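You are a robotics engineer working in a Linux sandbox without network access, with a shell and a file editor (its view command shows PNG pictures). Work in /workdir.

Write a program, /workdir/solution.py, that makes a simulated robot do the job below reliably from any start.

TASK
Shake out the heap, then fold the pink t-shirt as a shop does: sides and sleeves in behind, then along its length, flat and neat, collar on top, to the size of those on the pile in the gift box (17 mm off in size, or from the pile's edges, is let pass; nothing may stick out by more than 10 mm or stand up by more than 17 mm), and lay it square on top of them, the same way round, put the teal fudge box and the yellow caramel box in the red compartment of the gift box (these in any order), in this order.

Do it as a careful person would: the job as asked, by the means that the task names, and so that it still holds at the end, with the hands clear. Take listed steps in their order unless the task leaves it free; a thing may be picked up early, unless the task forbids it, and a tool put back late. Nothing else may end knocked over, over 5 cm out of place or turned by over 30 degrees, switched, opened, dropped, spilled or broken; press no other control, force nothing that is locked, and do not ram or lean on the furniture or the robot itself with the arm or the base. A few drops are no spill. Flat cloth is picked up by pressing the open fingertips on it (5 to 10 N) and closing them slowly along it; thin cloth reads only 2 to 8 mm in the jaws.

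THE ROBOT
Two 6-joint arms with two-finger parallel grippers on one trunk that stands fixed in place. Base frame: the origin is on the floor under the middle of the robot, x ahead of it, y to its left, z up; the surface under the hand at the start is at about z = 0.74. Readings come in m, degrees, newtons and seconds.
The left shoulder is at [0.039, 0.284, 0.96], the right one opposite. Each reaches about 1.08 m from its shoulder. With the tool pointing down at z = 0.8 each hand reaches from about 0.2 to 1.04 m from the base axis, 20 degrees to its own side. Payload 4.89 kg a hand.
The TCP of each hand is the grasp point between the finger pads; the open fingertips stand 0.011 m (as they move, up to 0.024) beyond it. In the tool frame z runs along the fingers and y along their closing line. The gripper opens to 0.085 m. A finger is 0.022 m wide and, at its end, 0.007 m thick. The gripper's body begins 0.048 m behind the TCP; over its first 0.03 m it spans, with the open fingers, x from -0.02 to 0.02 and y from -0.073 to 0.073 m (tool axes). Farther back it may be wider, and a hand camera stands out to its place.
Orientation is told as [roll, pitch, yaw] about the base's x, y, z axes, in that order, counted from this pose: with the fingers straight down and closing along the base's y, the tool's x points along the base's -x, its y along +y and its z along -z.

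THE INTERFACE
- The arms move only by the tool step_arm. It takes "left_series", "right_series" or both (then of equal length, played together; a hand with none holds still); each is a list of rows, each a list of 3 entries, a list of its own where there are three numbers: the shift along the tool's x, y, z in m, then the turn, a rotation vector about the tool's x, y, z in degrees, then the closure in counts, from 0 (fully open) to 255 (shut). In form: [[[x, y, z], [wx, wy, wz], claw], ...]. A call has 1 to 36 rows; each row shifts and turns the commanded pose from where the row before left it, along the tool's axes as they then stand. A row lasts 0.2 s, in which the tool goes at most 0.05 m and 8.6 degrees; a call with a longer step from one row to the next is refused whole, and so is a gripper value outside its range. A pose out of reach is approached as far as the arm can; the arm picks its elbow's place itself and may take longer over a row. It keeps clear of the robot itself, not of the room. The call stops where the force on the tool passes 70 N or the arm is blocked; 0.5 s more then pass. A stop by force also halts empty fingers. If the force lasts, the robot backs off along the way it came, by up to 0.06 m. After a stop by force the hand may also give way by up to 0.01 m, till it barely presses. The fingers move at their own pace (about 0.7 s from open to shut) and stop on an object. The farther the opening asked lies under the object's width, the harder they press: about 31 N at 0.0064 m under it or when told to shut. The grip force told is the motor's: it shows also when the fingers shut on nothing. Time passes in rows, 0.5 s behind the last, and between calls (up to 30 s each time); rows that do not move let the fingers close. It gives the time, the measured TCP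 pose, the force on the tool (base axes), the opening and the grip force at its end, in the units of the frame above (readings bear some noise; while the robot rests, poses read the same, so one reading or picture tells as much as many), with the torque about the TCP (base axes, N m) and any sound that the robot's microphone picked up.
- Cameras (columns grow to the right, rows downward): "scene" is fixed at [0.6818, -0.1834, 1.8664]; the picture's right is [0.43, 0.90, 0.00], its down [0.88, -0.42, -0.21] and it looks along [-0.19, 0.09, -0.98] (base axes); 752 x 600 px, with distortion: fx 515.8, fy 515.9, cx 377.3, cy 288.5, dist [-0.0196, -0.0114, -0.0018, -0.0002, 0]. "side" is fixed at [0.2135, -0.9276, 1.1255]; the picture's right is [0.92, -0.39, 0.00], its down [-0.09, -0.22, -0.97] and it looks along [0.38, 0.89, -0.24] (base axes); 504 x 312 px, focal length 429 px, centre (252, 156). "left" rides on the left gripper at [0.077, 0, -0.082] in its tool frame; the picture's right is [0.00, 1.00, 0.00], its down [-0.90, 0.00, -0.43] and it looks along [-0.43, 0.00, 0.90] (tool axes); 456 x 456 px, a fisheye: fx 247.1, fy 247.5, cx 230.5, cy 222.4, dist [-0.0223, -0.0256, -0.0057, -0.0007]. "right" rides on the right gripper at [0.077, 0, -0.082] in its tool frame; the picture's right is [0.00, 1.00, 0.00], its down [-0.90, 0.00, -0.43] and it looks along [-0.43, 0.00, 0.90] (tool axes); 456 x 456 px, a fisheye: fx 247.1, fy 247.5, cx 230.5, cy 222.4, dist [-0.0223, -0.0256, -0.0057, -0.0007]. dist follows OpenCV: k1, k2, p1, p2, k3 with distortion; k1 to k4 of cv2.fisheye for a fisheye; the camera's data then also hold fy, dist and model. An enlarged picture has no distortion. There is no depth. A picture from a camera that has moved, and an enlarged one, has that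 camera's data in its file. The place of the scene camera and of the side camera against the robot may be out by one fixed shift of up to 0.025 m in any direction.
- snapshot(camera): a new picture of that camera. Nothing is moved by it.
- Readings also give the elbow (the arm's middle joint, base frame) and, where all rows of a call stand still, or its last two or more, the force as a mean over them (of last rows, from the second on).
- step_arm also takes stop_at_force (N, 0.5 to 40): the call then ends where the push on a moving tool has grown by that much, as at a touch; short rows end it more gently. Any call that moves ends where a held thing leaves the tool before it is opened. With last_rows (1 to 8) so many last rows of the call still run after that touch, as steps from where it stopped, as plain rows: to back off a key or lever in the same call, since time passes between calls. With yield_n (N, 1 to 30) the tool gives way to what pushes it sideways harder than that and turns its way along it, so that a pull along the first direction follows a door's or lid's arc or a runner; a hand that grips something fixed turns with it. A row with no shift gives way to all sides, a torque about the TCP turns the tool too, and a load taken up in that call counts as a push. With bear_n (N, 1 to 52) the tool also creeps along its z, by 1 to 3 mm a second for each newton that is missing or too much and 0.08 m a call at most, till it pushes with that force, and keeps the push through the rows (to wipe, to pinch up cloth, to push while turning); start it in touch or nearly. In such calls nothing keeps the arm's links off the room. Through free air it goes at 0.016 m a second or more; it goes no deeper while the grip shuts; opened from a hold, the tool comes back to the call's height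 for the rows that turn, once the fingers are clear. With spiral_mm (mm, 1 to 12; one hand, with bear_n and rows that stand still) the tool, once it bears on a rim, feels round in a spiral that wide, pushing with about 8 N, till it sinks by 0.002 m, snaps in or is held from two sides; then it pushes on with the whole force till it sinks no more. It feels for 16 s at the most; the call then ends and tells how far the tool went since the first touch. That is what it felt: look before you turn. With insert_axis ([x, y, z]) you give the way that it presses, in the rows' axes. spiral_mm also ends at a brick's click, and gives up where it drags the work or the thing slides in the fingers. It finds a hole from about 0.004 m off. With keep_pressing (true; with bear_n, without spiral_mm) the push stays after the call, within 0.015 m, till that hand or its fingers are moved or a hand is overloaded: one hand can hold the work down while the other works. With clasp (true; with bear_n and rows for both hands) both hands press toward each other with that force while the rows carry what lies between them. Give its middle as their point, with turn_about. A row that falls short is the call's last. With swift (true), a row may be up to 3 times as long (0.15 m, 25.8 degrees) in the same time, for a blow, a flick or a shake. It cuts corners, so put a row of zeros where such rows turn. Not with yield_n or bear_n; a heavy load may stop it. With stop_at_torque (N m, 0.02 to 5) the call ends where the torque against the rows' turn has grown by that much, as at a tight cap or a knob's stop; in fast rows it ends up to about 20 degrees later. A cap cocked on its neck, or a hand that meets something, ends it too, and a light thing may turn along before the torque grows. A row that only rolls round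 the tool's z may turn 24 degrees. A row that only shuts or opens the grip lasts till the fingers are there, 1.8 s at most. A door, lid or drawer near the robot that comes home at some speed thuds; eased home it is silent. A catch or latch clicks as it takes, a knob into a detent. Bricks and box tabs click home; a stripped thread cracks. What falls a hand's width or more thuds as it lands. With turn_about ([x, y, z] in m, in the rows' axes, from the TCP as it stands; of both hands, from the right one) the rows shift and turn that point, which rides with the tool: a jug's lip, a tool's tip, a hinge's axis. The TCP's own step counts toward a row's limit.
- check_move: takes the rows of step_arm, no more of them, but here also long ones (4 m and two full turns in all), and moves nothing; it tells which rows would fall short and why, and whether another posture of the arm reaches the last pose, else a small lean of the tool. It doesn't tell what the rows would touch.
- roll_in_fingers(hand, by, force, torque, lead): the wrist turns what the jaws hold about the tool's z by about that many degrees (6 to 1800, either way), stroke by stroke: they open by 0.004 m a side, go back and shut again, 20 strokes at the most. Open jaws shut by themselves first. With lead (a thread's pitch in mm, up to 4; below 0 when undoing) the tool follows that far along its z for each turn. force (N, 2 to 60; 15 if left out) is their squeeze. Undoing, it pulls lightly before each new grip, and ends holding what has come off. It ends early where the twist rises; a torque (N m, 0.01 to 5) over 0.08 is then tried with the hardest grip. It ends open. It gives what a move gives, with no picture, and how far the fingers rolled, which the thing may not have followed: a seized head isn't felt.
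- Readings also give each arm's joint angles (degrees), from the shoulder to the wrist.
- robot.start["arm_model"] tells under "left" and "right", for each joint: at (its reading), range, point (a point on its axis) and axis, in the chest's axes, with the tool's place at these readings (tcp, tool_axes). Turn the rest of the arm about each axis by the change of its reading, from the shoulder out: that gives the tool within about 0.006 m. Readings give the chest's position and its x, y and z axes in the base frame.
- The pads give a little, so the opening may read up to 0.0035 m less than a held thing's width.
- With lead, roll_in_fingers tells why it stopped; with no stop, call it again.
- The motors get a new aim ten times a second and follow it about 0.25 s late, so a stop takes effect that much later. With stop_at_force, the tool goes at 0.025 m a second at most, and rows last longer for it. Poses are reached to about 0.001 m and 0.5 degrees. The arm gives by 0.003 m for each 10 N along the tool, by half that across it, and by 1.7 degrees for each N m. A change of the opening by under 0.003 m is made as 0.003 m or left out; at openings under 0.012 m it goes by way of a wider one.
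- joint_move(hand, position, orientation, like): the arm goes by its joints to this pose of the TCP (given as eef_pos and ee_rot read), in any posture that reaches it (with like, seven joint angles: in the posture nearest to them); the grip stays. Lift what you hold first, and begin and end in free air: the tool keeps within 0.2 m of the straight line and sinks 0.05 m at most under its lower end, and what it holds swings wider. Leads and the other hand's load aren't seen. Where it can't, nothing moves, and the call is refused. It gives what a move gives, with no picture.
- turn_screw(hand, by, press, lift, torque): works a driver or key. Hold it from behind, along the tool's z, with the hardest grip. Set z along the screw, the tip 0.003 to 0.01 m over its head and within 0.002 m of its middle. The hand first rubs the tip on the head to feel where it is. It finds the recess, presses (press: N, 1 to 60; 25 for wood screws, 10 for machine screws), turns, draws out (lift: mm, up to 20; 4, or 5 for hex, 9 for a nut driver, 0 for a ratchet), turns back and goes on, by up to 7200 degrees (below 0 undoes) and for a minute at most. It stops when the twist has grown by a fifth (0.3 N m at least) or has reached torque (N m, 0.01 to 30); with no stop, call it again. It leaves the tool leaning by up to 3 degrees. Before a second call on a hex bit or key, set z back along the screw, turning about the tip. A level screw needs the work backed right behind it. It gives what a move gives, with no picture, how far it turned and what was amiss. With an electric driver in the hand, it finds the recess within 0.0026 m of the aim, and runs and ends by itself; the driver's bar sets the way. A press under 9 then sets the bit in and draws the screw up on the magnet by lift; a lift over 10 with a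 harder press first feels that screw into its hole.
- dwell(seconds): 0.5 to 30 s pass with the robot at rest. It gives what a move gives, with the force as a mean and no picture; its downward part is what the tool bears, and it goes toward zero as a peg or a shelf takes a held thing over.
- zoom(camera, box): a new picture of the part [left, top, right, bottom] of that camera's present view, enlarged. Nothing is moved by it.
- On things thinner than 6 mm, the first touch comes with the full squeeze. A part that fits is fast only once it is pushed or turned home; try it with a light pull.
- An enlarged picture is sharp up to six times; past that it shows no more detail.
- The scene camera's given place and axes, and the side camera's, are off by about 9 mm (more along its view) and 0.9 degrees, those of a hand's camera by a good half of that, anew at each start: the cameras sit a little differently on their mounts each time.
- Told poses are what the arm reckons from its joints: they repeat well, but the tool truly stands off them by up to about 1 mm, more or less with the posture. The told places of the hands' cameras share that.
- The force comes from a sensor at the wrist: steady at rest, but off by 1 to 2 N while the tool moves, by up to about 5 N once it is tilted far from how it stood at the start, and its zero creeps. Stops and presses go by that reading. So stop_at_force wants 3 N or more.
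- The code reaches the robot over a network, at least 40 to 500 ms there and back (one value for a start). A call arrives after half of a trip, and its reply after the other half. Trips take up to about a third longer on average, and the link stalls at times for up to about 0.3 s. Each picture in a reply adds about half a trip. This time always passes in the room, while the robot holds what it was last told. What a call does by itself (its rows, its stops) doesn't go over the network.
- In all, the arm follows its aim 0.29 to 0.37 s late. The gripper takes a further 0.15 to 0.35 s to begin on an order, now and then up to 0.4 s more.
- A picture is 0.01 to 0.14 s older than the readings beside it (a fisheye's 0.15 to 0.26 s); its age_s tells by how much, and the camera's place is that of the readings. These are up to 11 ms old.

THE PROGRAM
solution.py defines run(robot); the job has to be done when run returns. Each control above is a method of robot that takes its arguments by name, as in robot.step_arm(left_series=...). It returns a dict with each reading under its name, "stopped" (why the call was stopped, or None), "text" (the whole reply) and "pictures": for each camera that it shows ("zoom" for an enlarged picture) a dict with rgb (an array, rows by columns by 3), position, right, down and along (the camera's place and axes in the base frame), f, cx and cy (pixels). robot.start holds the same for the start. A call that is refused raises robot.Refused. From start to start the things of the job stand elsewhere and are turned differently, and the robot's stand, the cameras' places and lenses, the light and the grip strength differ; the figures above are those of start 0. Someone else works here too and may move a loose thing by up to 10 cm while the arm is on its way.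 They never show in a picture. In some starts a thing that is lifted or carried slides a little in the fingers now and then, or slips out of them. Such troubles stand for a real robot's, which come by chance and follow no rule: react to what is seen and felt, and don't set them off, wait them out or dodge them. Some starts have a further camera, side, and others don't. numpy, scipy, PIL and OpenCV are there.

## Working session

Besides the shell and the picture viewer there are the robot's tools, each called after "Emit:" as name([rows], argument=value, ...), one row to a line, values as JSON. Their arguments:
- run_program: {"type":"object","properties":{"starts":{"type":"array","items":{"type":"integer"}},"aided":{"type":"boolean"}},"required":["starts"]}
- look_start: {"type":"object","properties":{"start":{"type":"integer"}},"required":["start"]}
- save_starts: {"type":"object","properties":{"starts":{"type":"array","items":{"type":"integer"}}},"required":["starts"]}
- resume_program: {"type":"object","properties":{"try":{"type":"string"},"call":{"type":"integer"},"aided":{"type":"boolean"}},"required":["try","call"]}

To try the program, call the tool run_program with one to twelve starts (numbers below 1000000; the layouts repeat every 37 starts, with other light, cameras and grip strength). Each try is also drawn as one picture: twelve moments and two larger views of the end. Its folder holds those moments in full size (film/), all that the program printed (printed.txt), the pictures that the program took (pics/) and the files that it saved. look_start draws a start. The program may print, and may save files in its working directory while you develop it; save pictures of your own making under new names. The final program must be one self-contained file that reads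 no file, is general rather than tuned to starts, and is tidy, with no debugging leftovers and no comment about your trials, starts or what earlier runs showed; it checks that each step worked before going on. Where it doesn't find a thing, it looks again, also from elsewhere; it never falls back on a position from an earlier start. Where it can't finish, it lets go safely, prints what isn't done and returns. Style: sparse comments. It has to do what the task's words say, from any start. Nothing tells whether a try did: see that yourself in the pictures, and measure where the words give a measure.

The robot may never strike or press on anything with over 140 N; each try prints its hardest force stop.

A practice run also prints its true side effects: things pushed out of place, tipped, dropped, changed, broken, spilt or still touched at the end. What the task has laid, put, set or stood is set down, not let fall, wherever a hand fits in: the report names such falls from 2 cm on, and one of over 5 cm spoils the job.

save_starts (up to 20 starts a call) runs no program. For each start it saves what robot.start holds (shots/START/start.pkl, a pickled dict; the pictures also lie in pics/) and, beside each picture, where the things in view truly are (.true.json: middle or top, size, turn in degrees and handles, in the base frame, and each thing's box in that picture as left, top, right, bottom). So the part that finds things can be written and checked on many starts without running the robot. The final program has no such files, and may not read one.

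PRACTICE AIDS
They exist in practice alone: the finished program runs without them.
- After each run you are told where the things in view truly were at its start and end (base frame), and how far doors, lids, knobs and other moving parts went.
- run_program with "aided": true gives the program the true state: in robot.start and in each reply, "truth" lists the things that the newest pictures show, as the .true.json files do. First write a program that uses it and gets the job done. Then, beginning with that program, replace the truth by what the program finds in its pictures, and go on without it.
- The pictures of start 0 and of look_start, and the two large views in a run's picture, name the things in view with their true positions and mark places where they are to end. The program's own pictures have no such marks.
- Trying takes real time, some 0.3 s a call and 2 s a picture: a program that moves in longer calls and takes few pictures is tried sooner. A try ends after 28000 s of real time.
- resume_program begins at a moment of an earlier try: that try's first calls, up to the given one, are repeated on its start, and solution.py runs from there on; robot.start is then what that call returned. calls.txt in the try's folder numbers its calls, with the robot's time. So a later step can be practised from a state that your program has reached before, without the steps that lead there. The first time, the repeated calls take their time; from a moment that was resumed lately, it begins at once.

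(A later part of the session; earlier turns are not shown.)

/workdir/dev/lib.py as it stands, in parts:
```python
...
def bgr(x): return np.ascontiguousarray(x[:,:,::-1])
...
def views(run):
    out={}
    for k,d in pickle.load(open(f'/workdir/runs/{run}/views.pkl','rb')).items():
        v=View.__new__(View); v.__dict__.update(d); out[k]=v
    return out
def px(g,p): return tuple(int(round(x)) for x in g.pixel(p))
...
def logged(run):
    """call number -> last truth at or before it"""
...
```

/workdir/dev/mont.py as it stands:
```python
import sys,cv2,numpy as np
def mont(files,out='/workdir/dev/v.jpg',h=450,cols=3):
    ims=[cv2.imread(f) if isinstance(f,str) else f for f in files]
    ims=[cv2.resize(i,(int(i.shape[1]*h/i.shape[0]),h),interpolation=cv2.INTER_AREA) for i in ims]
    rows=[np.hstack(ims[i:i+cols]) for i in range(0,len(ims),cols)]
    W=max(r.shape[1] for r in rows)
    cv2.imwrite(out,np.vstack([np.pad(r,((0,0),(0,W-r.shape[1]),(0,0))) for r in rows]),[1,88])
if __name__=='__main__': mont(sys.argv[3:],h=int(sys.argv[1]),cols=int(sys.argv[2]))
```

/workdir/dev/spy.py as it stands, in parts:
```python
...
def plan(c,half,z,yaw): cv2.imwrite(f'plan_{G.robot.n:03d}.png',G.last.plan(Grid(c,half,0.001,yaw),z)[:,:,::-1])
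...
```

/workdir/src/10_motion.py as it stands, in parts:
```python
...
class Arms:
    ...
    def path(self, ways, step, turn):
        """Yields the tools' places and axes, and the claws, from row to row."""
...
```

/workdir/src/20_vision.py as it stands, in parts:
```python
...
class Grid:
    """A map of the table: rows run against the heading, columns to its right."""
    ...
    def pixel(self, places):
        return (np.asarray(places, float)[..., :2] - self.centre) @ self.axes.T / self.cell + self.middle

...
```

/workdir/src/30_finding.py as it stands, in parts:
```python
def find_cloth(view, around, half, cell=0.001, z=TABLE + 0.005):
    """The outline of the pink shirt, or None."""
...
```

View /workdir/dev/v.jpg

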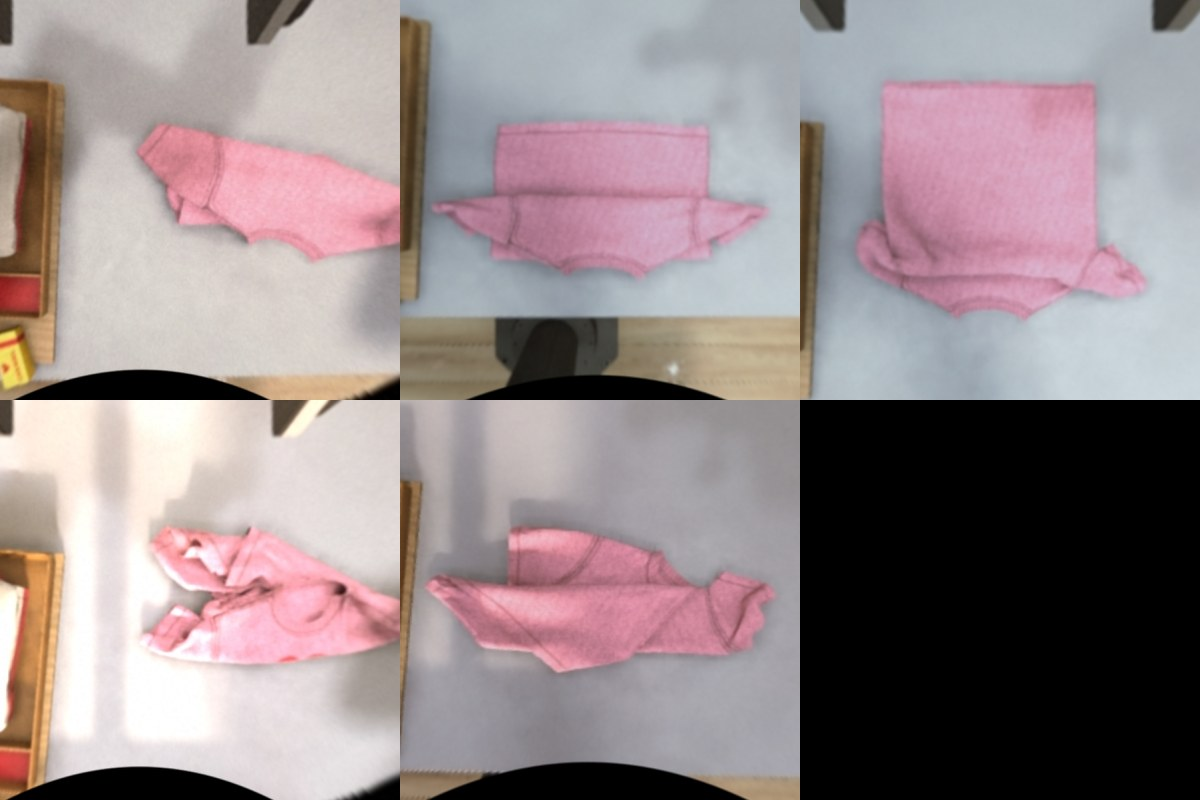

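```bash
cd /workdir && sed -n 182,187p old/src_015/40_job.py | cut -c1-200; python - <<'E'
import glob,sys,cv2
sys.path.insert(0,'dev')
from mont import mont
ims=[]
for s in (1,7,18,9):
    for f in sorted(glob.glob(f'runs/015_start{s}/plan_*.png'))[1:4]:
        im=cv2.imread(f); cv2.putText(im,f'{s}',(10,50),0,1.5,(0,0,0),3); ims.append(im)
mont(ims,h=280,cols=6)
E
```

```text
        if self.hang:
            near = max(-0.02, 0.29 - self.bench.origin @ self.bench.along)
            way = [(fold + 0.1, 0.2), (fold + 0.06, self.hang - 0.04), (near, self.hang), (near, self.hang), (near + 0.03, 0.37),
                   (near + 0.41, 0.035), (near + 0.45, 0.008)]
        else:
            way = [(fold + 0.08, 0.2), (fold - 0.04, 0.27), (fold - 0.04, 0.27), (fold + 0.27, 0.035), (fold + 0.49, 0.035), (fold + 0.5, 0.008)]
```

View /workdir/dev/v.jpg

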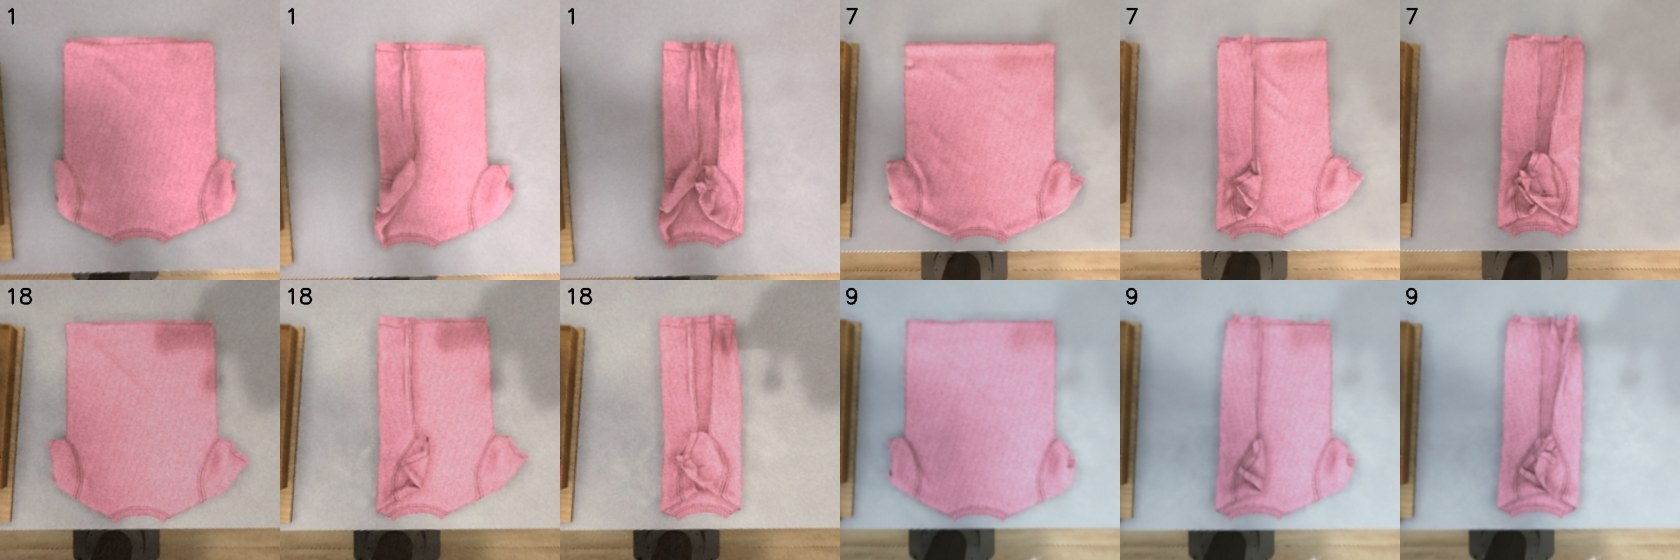

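```bash
cd /workdir && grep -E '^    T' runs/015_start9/log.txt | awk '{print $NF}' | tr '\n' ' '; python - <<'E'
exec(open('dev/lib.py').read())
ims=[]
for run in ('020_start14','020_start9','019_start7','019_start1'):
    V=views(run); T=logged(run); n=min(k for k in V if k>22); v=V[n]; t=T[n]
    g=Grid(t[:4,:2].mean(0)*[1,0]+[0,t[:4,1].max()-0.1],0.17,0.0007,0); im=bgr(v.plan(g,0.75))
    o=find_cloth(v,g.centre,0.4,z=0.75); cv2.polylines(im,[g.pixel(o).astype(np.int32)],True,(0,120,0),1)
    for k,c in enumerate(t): cv2.circle(im,px(g,c),4,(255,0,0),-1); cv2.putText(im,str(k),px(g,c),0,0.7,(255,0,0),2)
    ims.append(im)
mont(ims,h=450,cols=4)
E
```

```text
0.851 0.851 0.849 1.349 0.78 0.78 0.78 0.78 0.78 1.205 1.206 1.227 0.768 0.769 0.769 0.767 0.777 0.777 0.777 0.777 0.772 0.806 0.802 0.778 0.778 0.778 0.777 0.777 0.783 0.787 0.787 0.787 0.786 0.786 0.786 0.795 0.782 0.781 0.799 1.051 1.051 1.051 1.033 1.033 1.033 0.86 0.86 0.86 0.848 0.828 
```

View /workdir/dev/v.jpg

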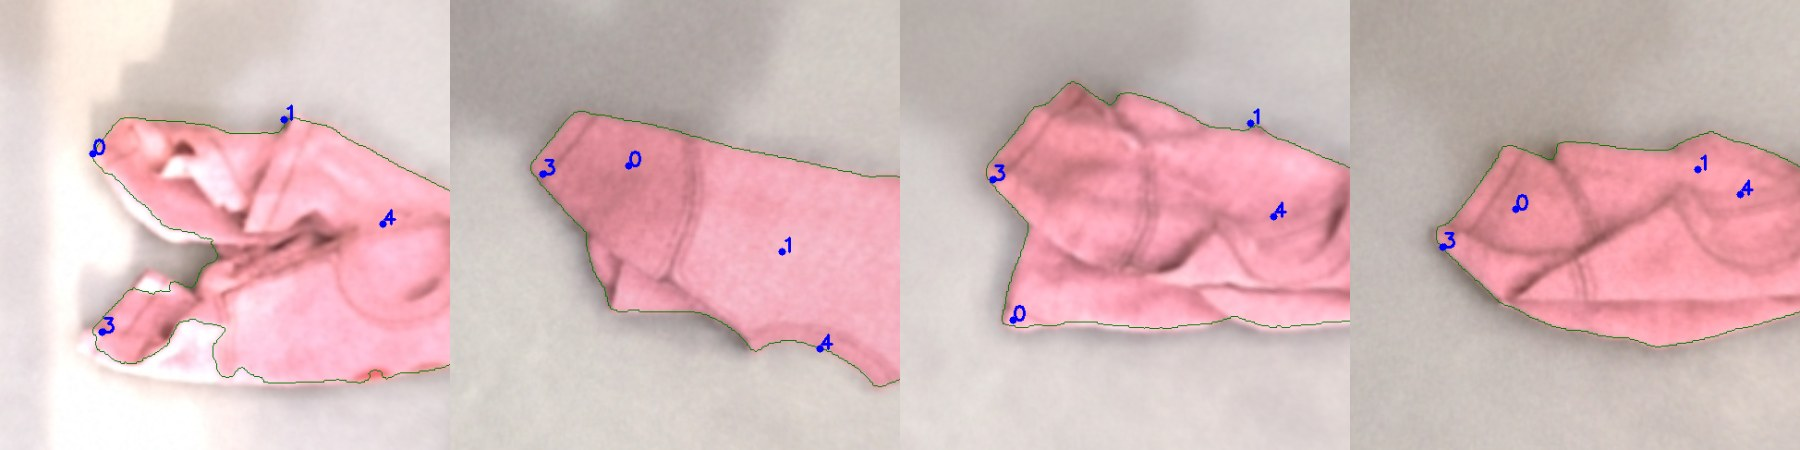

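```bash
cd /workdir && wc -l src/*.py dev/*.py && cat build.sh && cat src/10_motion.py src/20_vision.py
```

```text
   294 src/10_motion.py
   147 src/20_vision.py
   172 src/30_finding.py
   138 src/40_site.py
   373 src/50_shirt.py
   103 src/60_sweets.py
    17 src/70_run.py
   110 dev/base0.py
    32 dev/dbg.py
    15 dev/e1.py
    51 dev/e2.py
    41 dev/e3.py
    32 dev/e4.py
    53 dev/e5.py
   122 dev/e6.py
   155 dev/e7.py
    40 dev/e8.py
    29 dev/end.py
    53 dev/fake.py
     0 dev/full.py
    13 dev/held.py
     3 dev/known.py
    34 dev/lib.py
     8 dev/mont.py
    21 dev/probe.py
    63 dev/spy.py
     5 dev/sweets.py
    79 dev/v1.py
     1 dev/var.py
    31 dev/viz.py
  2235 total
#!/bin/bash
cd /workdir
if [ -n "$1" ]; then cat src/*.py dev/dbg.py dev/known.py dev/spy.py "$@" > solution.py; else cat src/*.py > solution.py; fi
import cv2
import numpy as np
from scipy import ndimage, optimize
from scipy.spatial import cKDTree
from scipy.spatial.transform import Rotation

HANDS = ("left", "right")
UP = np.array([0.0, 0.0, 1.0])
TOOL_DOWN = np.diag([-1.0, 1.0, -1.0])
SHUT = 255
STRETCHED = 0.806

TABLE = 0.74
BOARD_TOP, BOX_FLOOR, PILE_TOP = TABLE + 0.008, TABLE + 0.012, TABLE + 0.052
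CLEAR = TABLE + 0.17
SWEET_LENGTH, SWEET_WIDTH, SWEET_HEIGHT = 0.075, 0.036, 0.024
SHIRT_LENGTH = 0.43


class Setback(Exception):
    """A step didn't work."""


class Missed(Setback):
    """A grasp took nothing, so the step can simply be tried again."""


def unit(v):
    v = np.asarray(v, float)
    return v / (np.linalg.norm(v) + 1e-12)


def norm(v):
    return float(np.linalg.norm(v))


def rms(v):
    return float(np.sqrt(np.mean(np.square(v))))


def bearing(v):
    return float(np.degrees(np.arctan2(v[1], v[0])))


def heading(deg):
    return np.array([np.cos(np.radians(deg)), np.sin(np.radians(deg))])


def perp(v):
    return np.array([-v[1], v[0]])


def wrap(deg, period=360.0):
    return (deg + period / 2) % period - period / 2


def first_found(results):
    return next((result for result in results if result is not None), None)


def in_step(stages):
    return {h: [stage[h] for stage in stages] for h in stages[0]}


def claw_for(opening):
    return int(np.clip(round(SHUT * (1 - opening / 0.0852)), 0, SHUT))


def tip_length(opening):
    return 0.0239 - 2.5 * max(opening - 0.012, 0.0) ** 2


def orientation(yaw, lean):
    """Tool axes for a yaw and a lean: the way, and by how many degrees, the fingers point off the vertical."""
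    tilt = Rotation.from_rotvec([lean[1], -lean[0], 0.0], degrees=True)
    return (tilt * Rotation.from_euler("z", yaw, degrees=True)).as_matrix() @ TOOL_DOWN


def fingertips_at(place, z, yaw, lean, opening=0.004):
    """Where the TCP is when the fingertips stand over a place with their lowest corner at height z."""
    axes = orientation(yaw, lean)
    corner = max(np.abs(axes[2]) @ (0.011, opening / 2 + 0.005, 0.0), np.abs(axes[2]) @ (0.02, 0.05 + opening / 4, -0.05))
    return np.append(place[:2], z + corner) - tip_length(opening) * axes[:, 2]


def apart(a, b):
    """The least room between two sets of balls."""
    return float((np.linalg.norm(a[:, None, :3] - b[None, :, :3], axis=-1) - a[:, None, 3] - b[None, :, 3]).min())


class Pose:
    """A waypoint; what is None stays as it is."""

    def __init__(self, p=None, yaw=None, lean=None, claw=None):
        self.p = None if p is None else np.array(p, float)
        self.lean = None if lean is None else np.array(lean, float)
        self.yaw, self.claw = yaw, claw

    def after(self, other):
        pairs = zip((self.p, self.yaw, self.lean, self.claw), (other.p, other.yaw, other.lean, other.claw))
        return Pose(*(old if new is None else new for new, old in pairs))


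class Arms:
    def __init__(self, robot):
        self.robot = robot
        self.now = robot.start
        self.claw = {h: SHUT if self.now[h + "_grasp_force"] > 5 else claw_for(self.opening(h)) for h in HANDS}
        self.base = {"left": np.array([0.06, 0.42, 0.96]), "right": np.array([0.06, -0.42, 0.96])}

    def position(self, hand):
        return np.array(self.now[hand + "_eef_pos"])

    def axes(self, hand):
        return Rotation.from_euler("xyz", self.now[hand + "_ee_rot"], degrees=True).as_matrix() @ TOOL_DOWN

    def force(self, hand):
        return np.array(self.now[hand + "_ft_force"])

    def opening(self, hand):
        return self.now[hand + "_opening"]

    def arm_bearing(self, hand, p):
        d = p[:2] - self.base[hand][:2]
        offset = np.degrees(np.arcsin(min(1.0, 0.134 / max(norm(d), 1e-6))))
        return bearing(d) + (offset if hand == "left" else -offset)

    def pose(self, hand):
        p, axes = self.position(hand), self.axes(hand)
        lean = unit(axes[:2, 2]) * np.degrees(np.arccos(np.clip(-axes[2, 2], -1, 1)))
        yaw = bearing((orientation(0, lean) @ TOOL_DOWN).T @ -axes[:, 0])
        middle = self.arm_bearing(hand, p - 0.242 * axes[:, 2])
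        return Pose(p, middle + wrap(yaw - middle), lean, self.claw[hand])

    def wrist(self, hand, p, along):
        """The wrist's three joints, from the tool back to the forearm's end, and the step from the arm's plane inward."""
        last = p - 0.242 * along
        across = np.append(perp(heading(self.arm_bearing(hand, last))), 0.0)
        inward = across * (-0.134 if hand == "left" else 0.134)
        middle = last - 0.1 * unit(np.cross(along, across))
        return last, middle, middle - inward, inward

    def span(self, hand, p, lean):
        """Distance from shoulder to wrist that a pose asks of the arm."""
        return norm(self.wrist(hand, p, orientation(0, lean)[:, 2])[2] - self.base[hand])

    def body(self, hand, p, axes):
        """Balls (x, y, z, radius) that cover an arm."""
        last, middle, first, inward = self.wrist(hand, p, axes[:, 2])
        base = self.base[hand]
        span = min(norm(first - base), 0.816)
        way = unit(first - base)
        foot = (0.425 ** 2 - 0.392 ** 2 + span ** 2) / (2 * span)
        elbow = base + foot * way + np.sqrt(max(0.425 ** 2 - foot ** 2, 0.0)) * unit(UP - way[2] * way)
        x, y, z = axes.T
        links = [(base + inward, elbow + inward, 0.06), (elbow + 1.1 * inward, elbow, 0.068), (elbow, first, 0.048),
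                 (first, middle, 0.05), (middle, last + 0.2 * (last - middle), 0.048),
                 (last - 0.02 * z, p - 0.085 * z, 0.045), (p - 0.06 * z - 0.055 * y, p - 0.06 * z + 0.055 * y, 0.024),
                 (p - 0.09 * z, p - 0.09 * z + 0.077 * x, 0.026), (p - 0.02 * y, p + 0.02 * y, 0.02)]
        steps = np.linspace(0, 1, 9)[:, None]
        return np.vstack([np.c_[a + steps * (b - a), np.full(len(steps), r)] for a, b, r in links])

    def gap(self, tools):
        """The least room between the two arms, for a place and axes of each tool."""
        return apart(*(self.body(h, *tools[h]) for h in HANDS))

    def cramped(self, hand, p, lean):
        """Whether the wrist would come too near the arm's own foot."""
        wrist = p - 0.242 * orientation(0, lean)[:, 2]
        return norm(wrist[:2] - self.base[hand][:2]) < np.interp(p[2], [0.8, 0.9, 1.1], [0.29, 0.24, 0.21])

    def fits(self, hand, p, lean):
        return self.span(hand, p, lean) <= STRETCHED and not self.cramped(hand, p, lean)

    def reaching(self, hand, p, lean=(0.0, 0.0)):
        """The lean nearest to the given one with which the arm reaches p."""
        lean = np.array(lean, float)
        if self.fits(hand, p, lean):
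            return lean
        outward = unit(p[:2] - self.base[hand][:2])
        most = (-45.0 if self.cramped(hand, p, lean) else 80.0) * outward
        low, high = 0.0, 1.0
        for _ in range(9):
            mid = (low + high) / 2
            low, high = (low, mid) if self.fits(hand, p, lean + mid * (most - lean)) else (mid, high)
        return lean + high * (most - lean)

    def tips_at(self, hand, place, z, yaw, lean=(0.0, 0.0), opening=0.004):
        """The pose that brings the fingertips to height z over a place, leaning more where the reach asks for it."""
        for _ in range(2):
            lean = self.reaching(hand, fingertips_at(place, z, yaw, lean, opening), lean)
        return Pose(fingertips_at(place, z, yaw, lean, opening), yaw, lean)

    def tips(self, hand):
        return self.position(hand) + tip_length(self.opening(hand)) * self.axes(hand)[:, 2]

    def yaw_for(self, hand, place, yaw, period=360.0):
        """The equivalent yaw nearest to the middle of the wrist's range."""
        middle = self.arm_bearing(hand, np.asarray(place))
        return middle + wrap(yaw - middle, period)

    def path(self, ways, step, turn):
        """Yields the tools' places and axes, and the claws, from row to row."""
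        at = {h: self.pose(h) for h in ways}
        for i in range(max(len(w) for w in ways.values())):
            goal = {h: w[i].after(at[h]) if i < len(w) else at[h] for h, w in ways.items()}
            ends = {h: [self.reaching(h, q.p, q.lean) for q in (at[h], goal[h])] for h in ways}
            count = max(max(norm(goal[h].p - at[h].p) / step,
                            np.hypot(goal[h].yaw - at[h].yaw, norm(ends[h][1] - ends[h][0])) / turn) for h in ways)
            count = max(1, int(np.ceil(count - 1e-6)))
            for k in range(1, count + 1):
                t, tools = k / count, {}
                for h in ways:
                    p = at[h].p + t * (goal[h].p - at[h].p)
                    lean = self.reaching(h, p, ends[h][0] + t * (ends[h][1] - ends[h][0]))
                    tools[h] = (p, orientation(at[h].yaw + t * (goal[h].yaw - at[h].yaw), lean))
                yield tools, {h: goal[h].claw for h in ways}
            at = goal

    def room(self, ways):
        """The least gap between the arms along the ways."""
        still = {h: (self.position(h), self.axes(h)) for h in HANDS}
        return min(self.gap({**still, **tools}) for tools, _ in self.path(ways, 0.05, 15.0))

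    def rows(self, ways, step, turn):
        state = {h: (self.position(h) - self.give(h), self.axes(h)) for h in ways}
        series = {h: [] for h in ways}
        for tools, claws in self.path(ways, step, turn):
            self.append_rows(series, state, tools, claws, max(step, 0.048), max(turn, 8.2))
        return series

    @staticmethod
    def append_rows(series, state, targets, claws, longest, widest):
        turns = {h: Rotation.from_matrix(state[h][1].T @ axes) for h, (_, axes) in targets.items()}
        parts = max(max(norm(p - state[h][0]) / longest, np.degrees(turns[h].magnitude()) / widest)
                    for h, (p, _) in targets.items())
        parts = max(1, int(np.ceil(parts - 0.03)))
        for h, (p, _) in targets.items():
            shift, turn = (p - state[h][0]) / parts, turns[h].as_rotvec(degrees=True) / parts
            for _ in range(parts):
                here, axes = state[h]
                series[h].append([(axes.T @ shift).tolist(), turn.tolist(), int(claws[h])])
                state[h] = (here + shift, axes @ Rotation.from_rotvec(turn, degrees=True).as_matrix())

    def give(self, hand):
        """How far a push from below holds the tool off its commanded place."""
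        push = self.force(hand)[2]
        return UP * 0.0003 * push if push > 3 and self.axes(hand)[2, 2] < -0.8 else np.zeros(3)

    def play(self, series, **options):
        """Runs rows; False where a stop or the reach cut them short."""
        for first in range(0, len(next(iter(series.values()))), 36):
            part = {h: rows[first:first + 36] for h, rows in series.items()}
            self.now = self.robot.step_arm(**{h + "_series": rows for h, rows in part.items()}, **options)
            self.claw.update({h: rows[-1][2] for h, rows in part.items()})
            if self.now["stopped"] or "out of reach" in self.now["text"]:
                return False
        return True

    def go(self, ways, step=0.048, turn=8.0, **options):
        """Leads the hands through their waypoints, in step with each other."""
        ways = {h: w if isinstance(w, list) else [w] for h, w in ways.items()}
        if step > 0.048 or turn > 8.2:
            options["swift"] = True
        return self.play(self.rows(ways, step, turn), **options)

    def work_claws(self, hands, claws, **options):
        return self.play({h: [[[0, 0, 0], [0, 0, 0], c] for c in claws] for h in hands}, **options)

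    def travel(self, goals, settle=0):
        """Takes empty hands to their goals, above all that stands on the table and clear of each other."""
        ways = {}
        for h, goal in goals.items():
            here = self.pose(h)
            goal = goal.after(here)
            floor = CLEAR if norm(goal.p[:2] - here.p[:2]) > 0.08 else 0.0
            over = np.append(goal.p[:2], max(goal.p[2], floor))
            ways[h] = [Pose(np.append(here.p[:2], max(here.p[2], floor))), Pose(over, goal.yaw, goal.lean, goal.claw), goal]
        plans = [ways]
        if len(ways) == 2:
            for first, second in (HANDS, HANDS[::-1]):
                rise, *rest = ways[second]
                aside = self.parked(second)
                halfway = Pose((aside.p + rest[0].p) / 2, rest[0].yaw, rest[0].lean)
                plans += [{first: ways[first], second: [rise, wait, Pose(), *rest]} for wait in (Pose(), halfway, aside)]
            plans.append({h: [w[0], self.parked(h), *w[1:]] for h, w in ways.items()})
        plan = next((plan for plan in plans if self.room(plan) > 0.015), None) or max(plans, key=self.room)
        longest = max(len(w) for w in plan.values())
        plan = {h: w + [Pose()] * (longest + settle - len(w)) for h, w in plan.items()}
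        return self.go(plan, step=0.11, turn=20.0)

    def parked(self, hand):
        side = 1 if hand == "left" else -1
        return Pose([0.45, side * 0.5, 1.08], side * 20.0, (0, 0))


class View:
    """A picture with the camera that took it."""

    def __init__(self, picture):
        self.rgb = np.asarray(picture["rgb"])
        self.position = np.array(picture["position"], float)
        self.axes = np.array([picture[k] for k in ("right", "down", "along")], float).T
        self.focal = np.array([picture["f"], picture.get("fy", picture["f"])], float)
        self.centre = np.array([picture["cx"], picture["cy"]], float)
        self.model, self.dist = picture.get("model"), picture.get("dist")

    def project(self, points):
        x, y, z = np.moveaxis((np.asarray(points, float) - self.position) @ self.axes, -1, 0)
        if self.model == "fisheye":
            r = np.hypot(x, y) + 1e-12
            angle = np.minimum(np.arctan2(r, z), 1.3)
            scale = angle * np.polyval([*self.dist[::-1], 1.0], angle ** 2) / r
            return np.stack([x * scale, y * scale], -1) * self.focal + self.centre
        x, y = x / np.maximum(z, 1e-3), y / np.maximum(z, 1e-3)
        if self.dist is not None:
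            k1, k2, p1, p2, k3 = self.dist
            r2 = np.minimum(x * x + y * y, 1.5)
            scale = 1 + r2 * (k1 + r2 * (k2 + r2 * k3))
            x, y = x * scale + 2 * p1 * x * y + p2 * (r2 + 2 * x * x), y * scale + p1 * (r2 + 2 * y * y) + 2 * p2 * x * y
        return np.stack([x, y], -1) * self.focal + self.centre

    def plan(self, grid, z):
        """The picture as seen from straight above, true for what lies at height z; black where it has nothing."""
        at = self.project(grid.points(z)).astype(np.float32)
        return cv2.remap(self.rgb, at[..., 0], at[..., 1], cv2.INTER_LINEAR)

    def tints(self, grid, z):
        """Plans of the log ratios red to green and blue to green, counted from the table's grey, and of brightness."""
        rgb = cv2.GaussianBlur(self.rgb.astype(np.float32), (0, 0), 0.6)
        logs = np.log(rgb + 8.0)
        red, blue, light = logs[..., 0] - logs[..., 1], logs[..., 2] - logs[..., 1], rgb.max(-1)
        grey = (np.abs(red) < 0.12) & (blue > -0.12) & (blue < 0.25) & (light > 80) & (light < 250)
        if grey.sum() > 200:
            red, blue = red - np.median(red[grey]), blue - np.median(blue[grey])
        at = self.project(grid.points(z)).astype(np.float32)
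        return Tints(*(cv2.remap(layer, at[..., 0], at[..., 1], cv2.INTER_LINEAR) for layer in (red, blue, light)))


class Tints:
    def __init__(self, red, blue, light):
        self.red, self.blue, self.light = red, blue, light

    def pink(self):
        washed = (self.light >= 248) & (self.red > 0.08)
        return ((self.red > 0.19) | washed) & (self.red < 0.62) & (self.blue > -0.04) & (self.light > 45)

    def scarlet(self):
        return (self.red > 0.55) & (self.blue > -0.28) & (self.light > 55)

    def pale(self):
        return (np.abs(self.red) < 0.17) & (self.blue > -0.24) & (self.light > 85)

    def teal(self):
        return (self.red < -0.25) & (self.light > 60)

    def yellow(self):
        return (self.blue + self.red < -0.3) & (self.blue < -0.35) & (self.red > -0.15) & (self.red < 0.35) & (self.light > 120)


class Grid:
    """A map of the table: rows run against the heading, columns to its right."""

    def __init__(self, centre, half, cell, yaw=0.0):
        self.centre, self.cell = np.array(centre[:2], float), cell
        self.shape = tuple(int(round(2 * h / cell)) + 1 for h in np.broadcast_to(half, 2))
        self.axes = -np.array([perp(heading(yaw)), heading(yaw)])
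        self.middle = (np.array(self.shape[::-1]) - 1) / 2

    def place(self, pixels):
        return self.centre + (np.asarray(pixels, float) - self.middle) @ self.axes * self.cell

    def pixel(self, places):
        return (np.asarray(places, float)[..., :2] - self.centre) @ self.axes.T / self.cell + self.middle

    def points(self, z):
        rows, columns = np.mgrid[:self.shape[0], :self.shape[1]]
        return np.dstack([self.place(np.dstack([columns, rows])), np.broadcast_to(z, self.shape)])

    def disc(self, radius):
        size = 2 * max(1, int(round(radius / self.cell))) + 1
        return cv2.getStructuringElement(cv2.MORPH_ELLIPSE, (size, size))

    def opened(self, mask, radius):
        return cv2.morphologyEx(mask.astype(np.uint8), cv2.MORPH_OPEN, self.disc(radius)) > 0

    def closed(self, mask, radius):
        return cv2.morphologyEx(mask.astype(np.uint8), cv2.MORPH_CLOSE, self.disc(radius)) > 0

    def grown(self, mask, radius):
        return cv2.dilate(mask.astype(np.uint8), self.disc(radius)) > 0

    def blobs(self, mask, least, most=np.inf):
        """The connected parts with an area in that range, largest first, their holes filled."""
        labels = ndimage.label(mask)[0]
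        areas = np.bincount(labels.ravel())[1:] * self.cell ** 2
        return [ndimage.binary_fill_holes(labels == i + 1) for i in np.argsort(-areas) if least <= areas[i] <= most]

    def centroid(self, mask):
        return self.place(ndimage.center_of_mass(mask)[::-1])

    def outline(self, mask):
        contours = cv2.findContours(mask.astype(np.uint8), cv2.RETR_EXTERNAL, cv2.CHAIN_APPROX_NONE)[0]
        return self.place(max(contours, key=cv2.contourArea)[:, 0])


class Frame:
    """A place and heading on the table: u runs along the heading, v to its left."""

    def __init__(self, origin, yaw, length=0.0, width=0.0):
        self.origin, self.yaw, self.length, self.width = np.array(origin[:2], float), yaw, length, width
        self.along, self.left = heading(yaw), perp(heading(yaw))

    def at(self, u, v=0.0):
        return self.origin + u * self.along + v * self.left

    def of(self, places):
        return (np.asarray(places)[..., :2] - self.origin) @ np.array([self.along, self.left]).T


def rectangle(points, facing):
    """The least rectangle round the points; its long side heads within a quarter turn of facing."""
    centre, (length, width), yaw = cv2.minAreaRect((points * 1000).astype(np.float32))
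    if width > length:
        length, width, yaw = width, length, yaw + 90
    return Frame(np.array(centre) / 1000, facing + wrap(yaw - facing, 180), length / 1000, width / 1000)


def squared(outline, frame, band=(-0.35, 0.3)):
    """The frame turned onto the outline's midline within a band of its length, and set round the outline."""
    for _ in range(2):
        u, v = frame.of(outline).T
        stations = np.linspace(*band, 12) * np.ptp(u) + (u.min() + u.max()) / 2
        middles = [(v[near].min() + v[near].max()) / 2 for near in np.abs(u - stations[:, None]) < 0.004]
        frame = Frame(frame.origin, frame.yaw + np.degrees(np.arctan(np.polyfit(stations, middles, 1)[0])))
    low, high = frame.of(outline).min(0), frame.of(outline).max(0)
    return Frame(frame.at(*(low + high) / 2), frame.yaw, *(high - low))


def farthest(points, way):
    return points[np.argmax(points @ way)]
```

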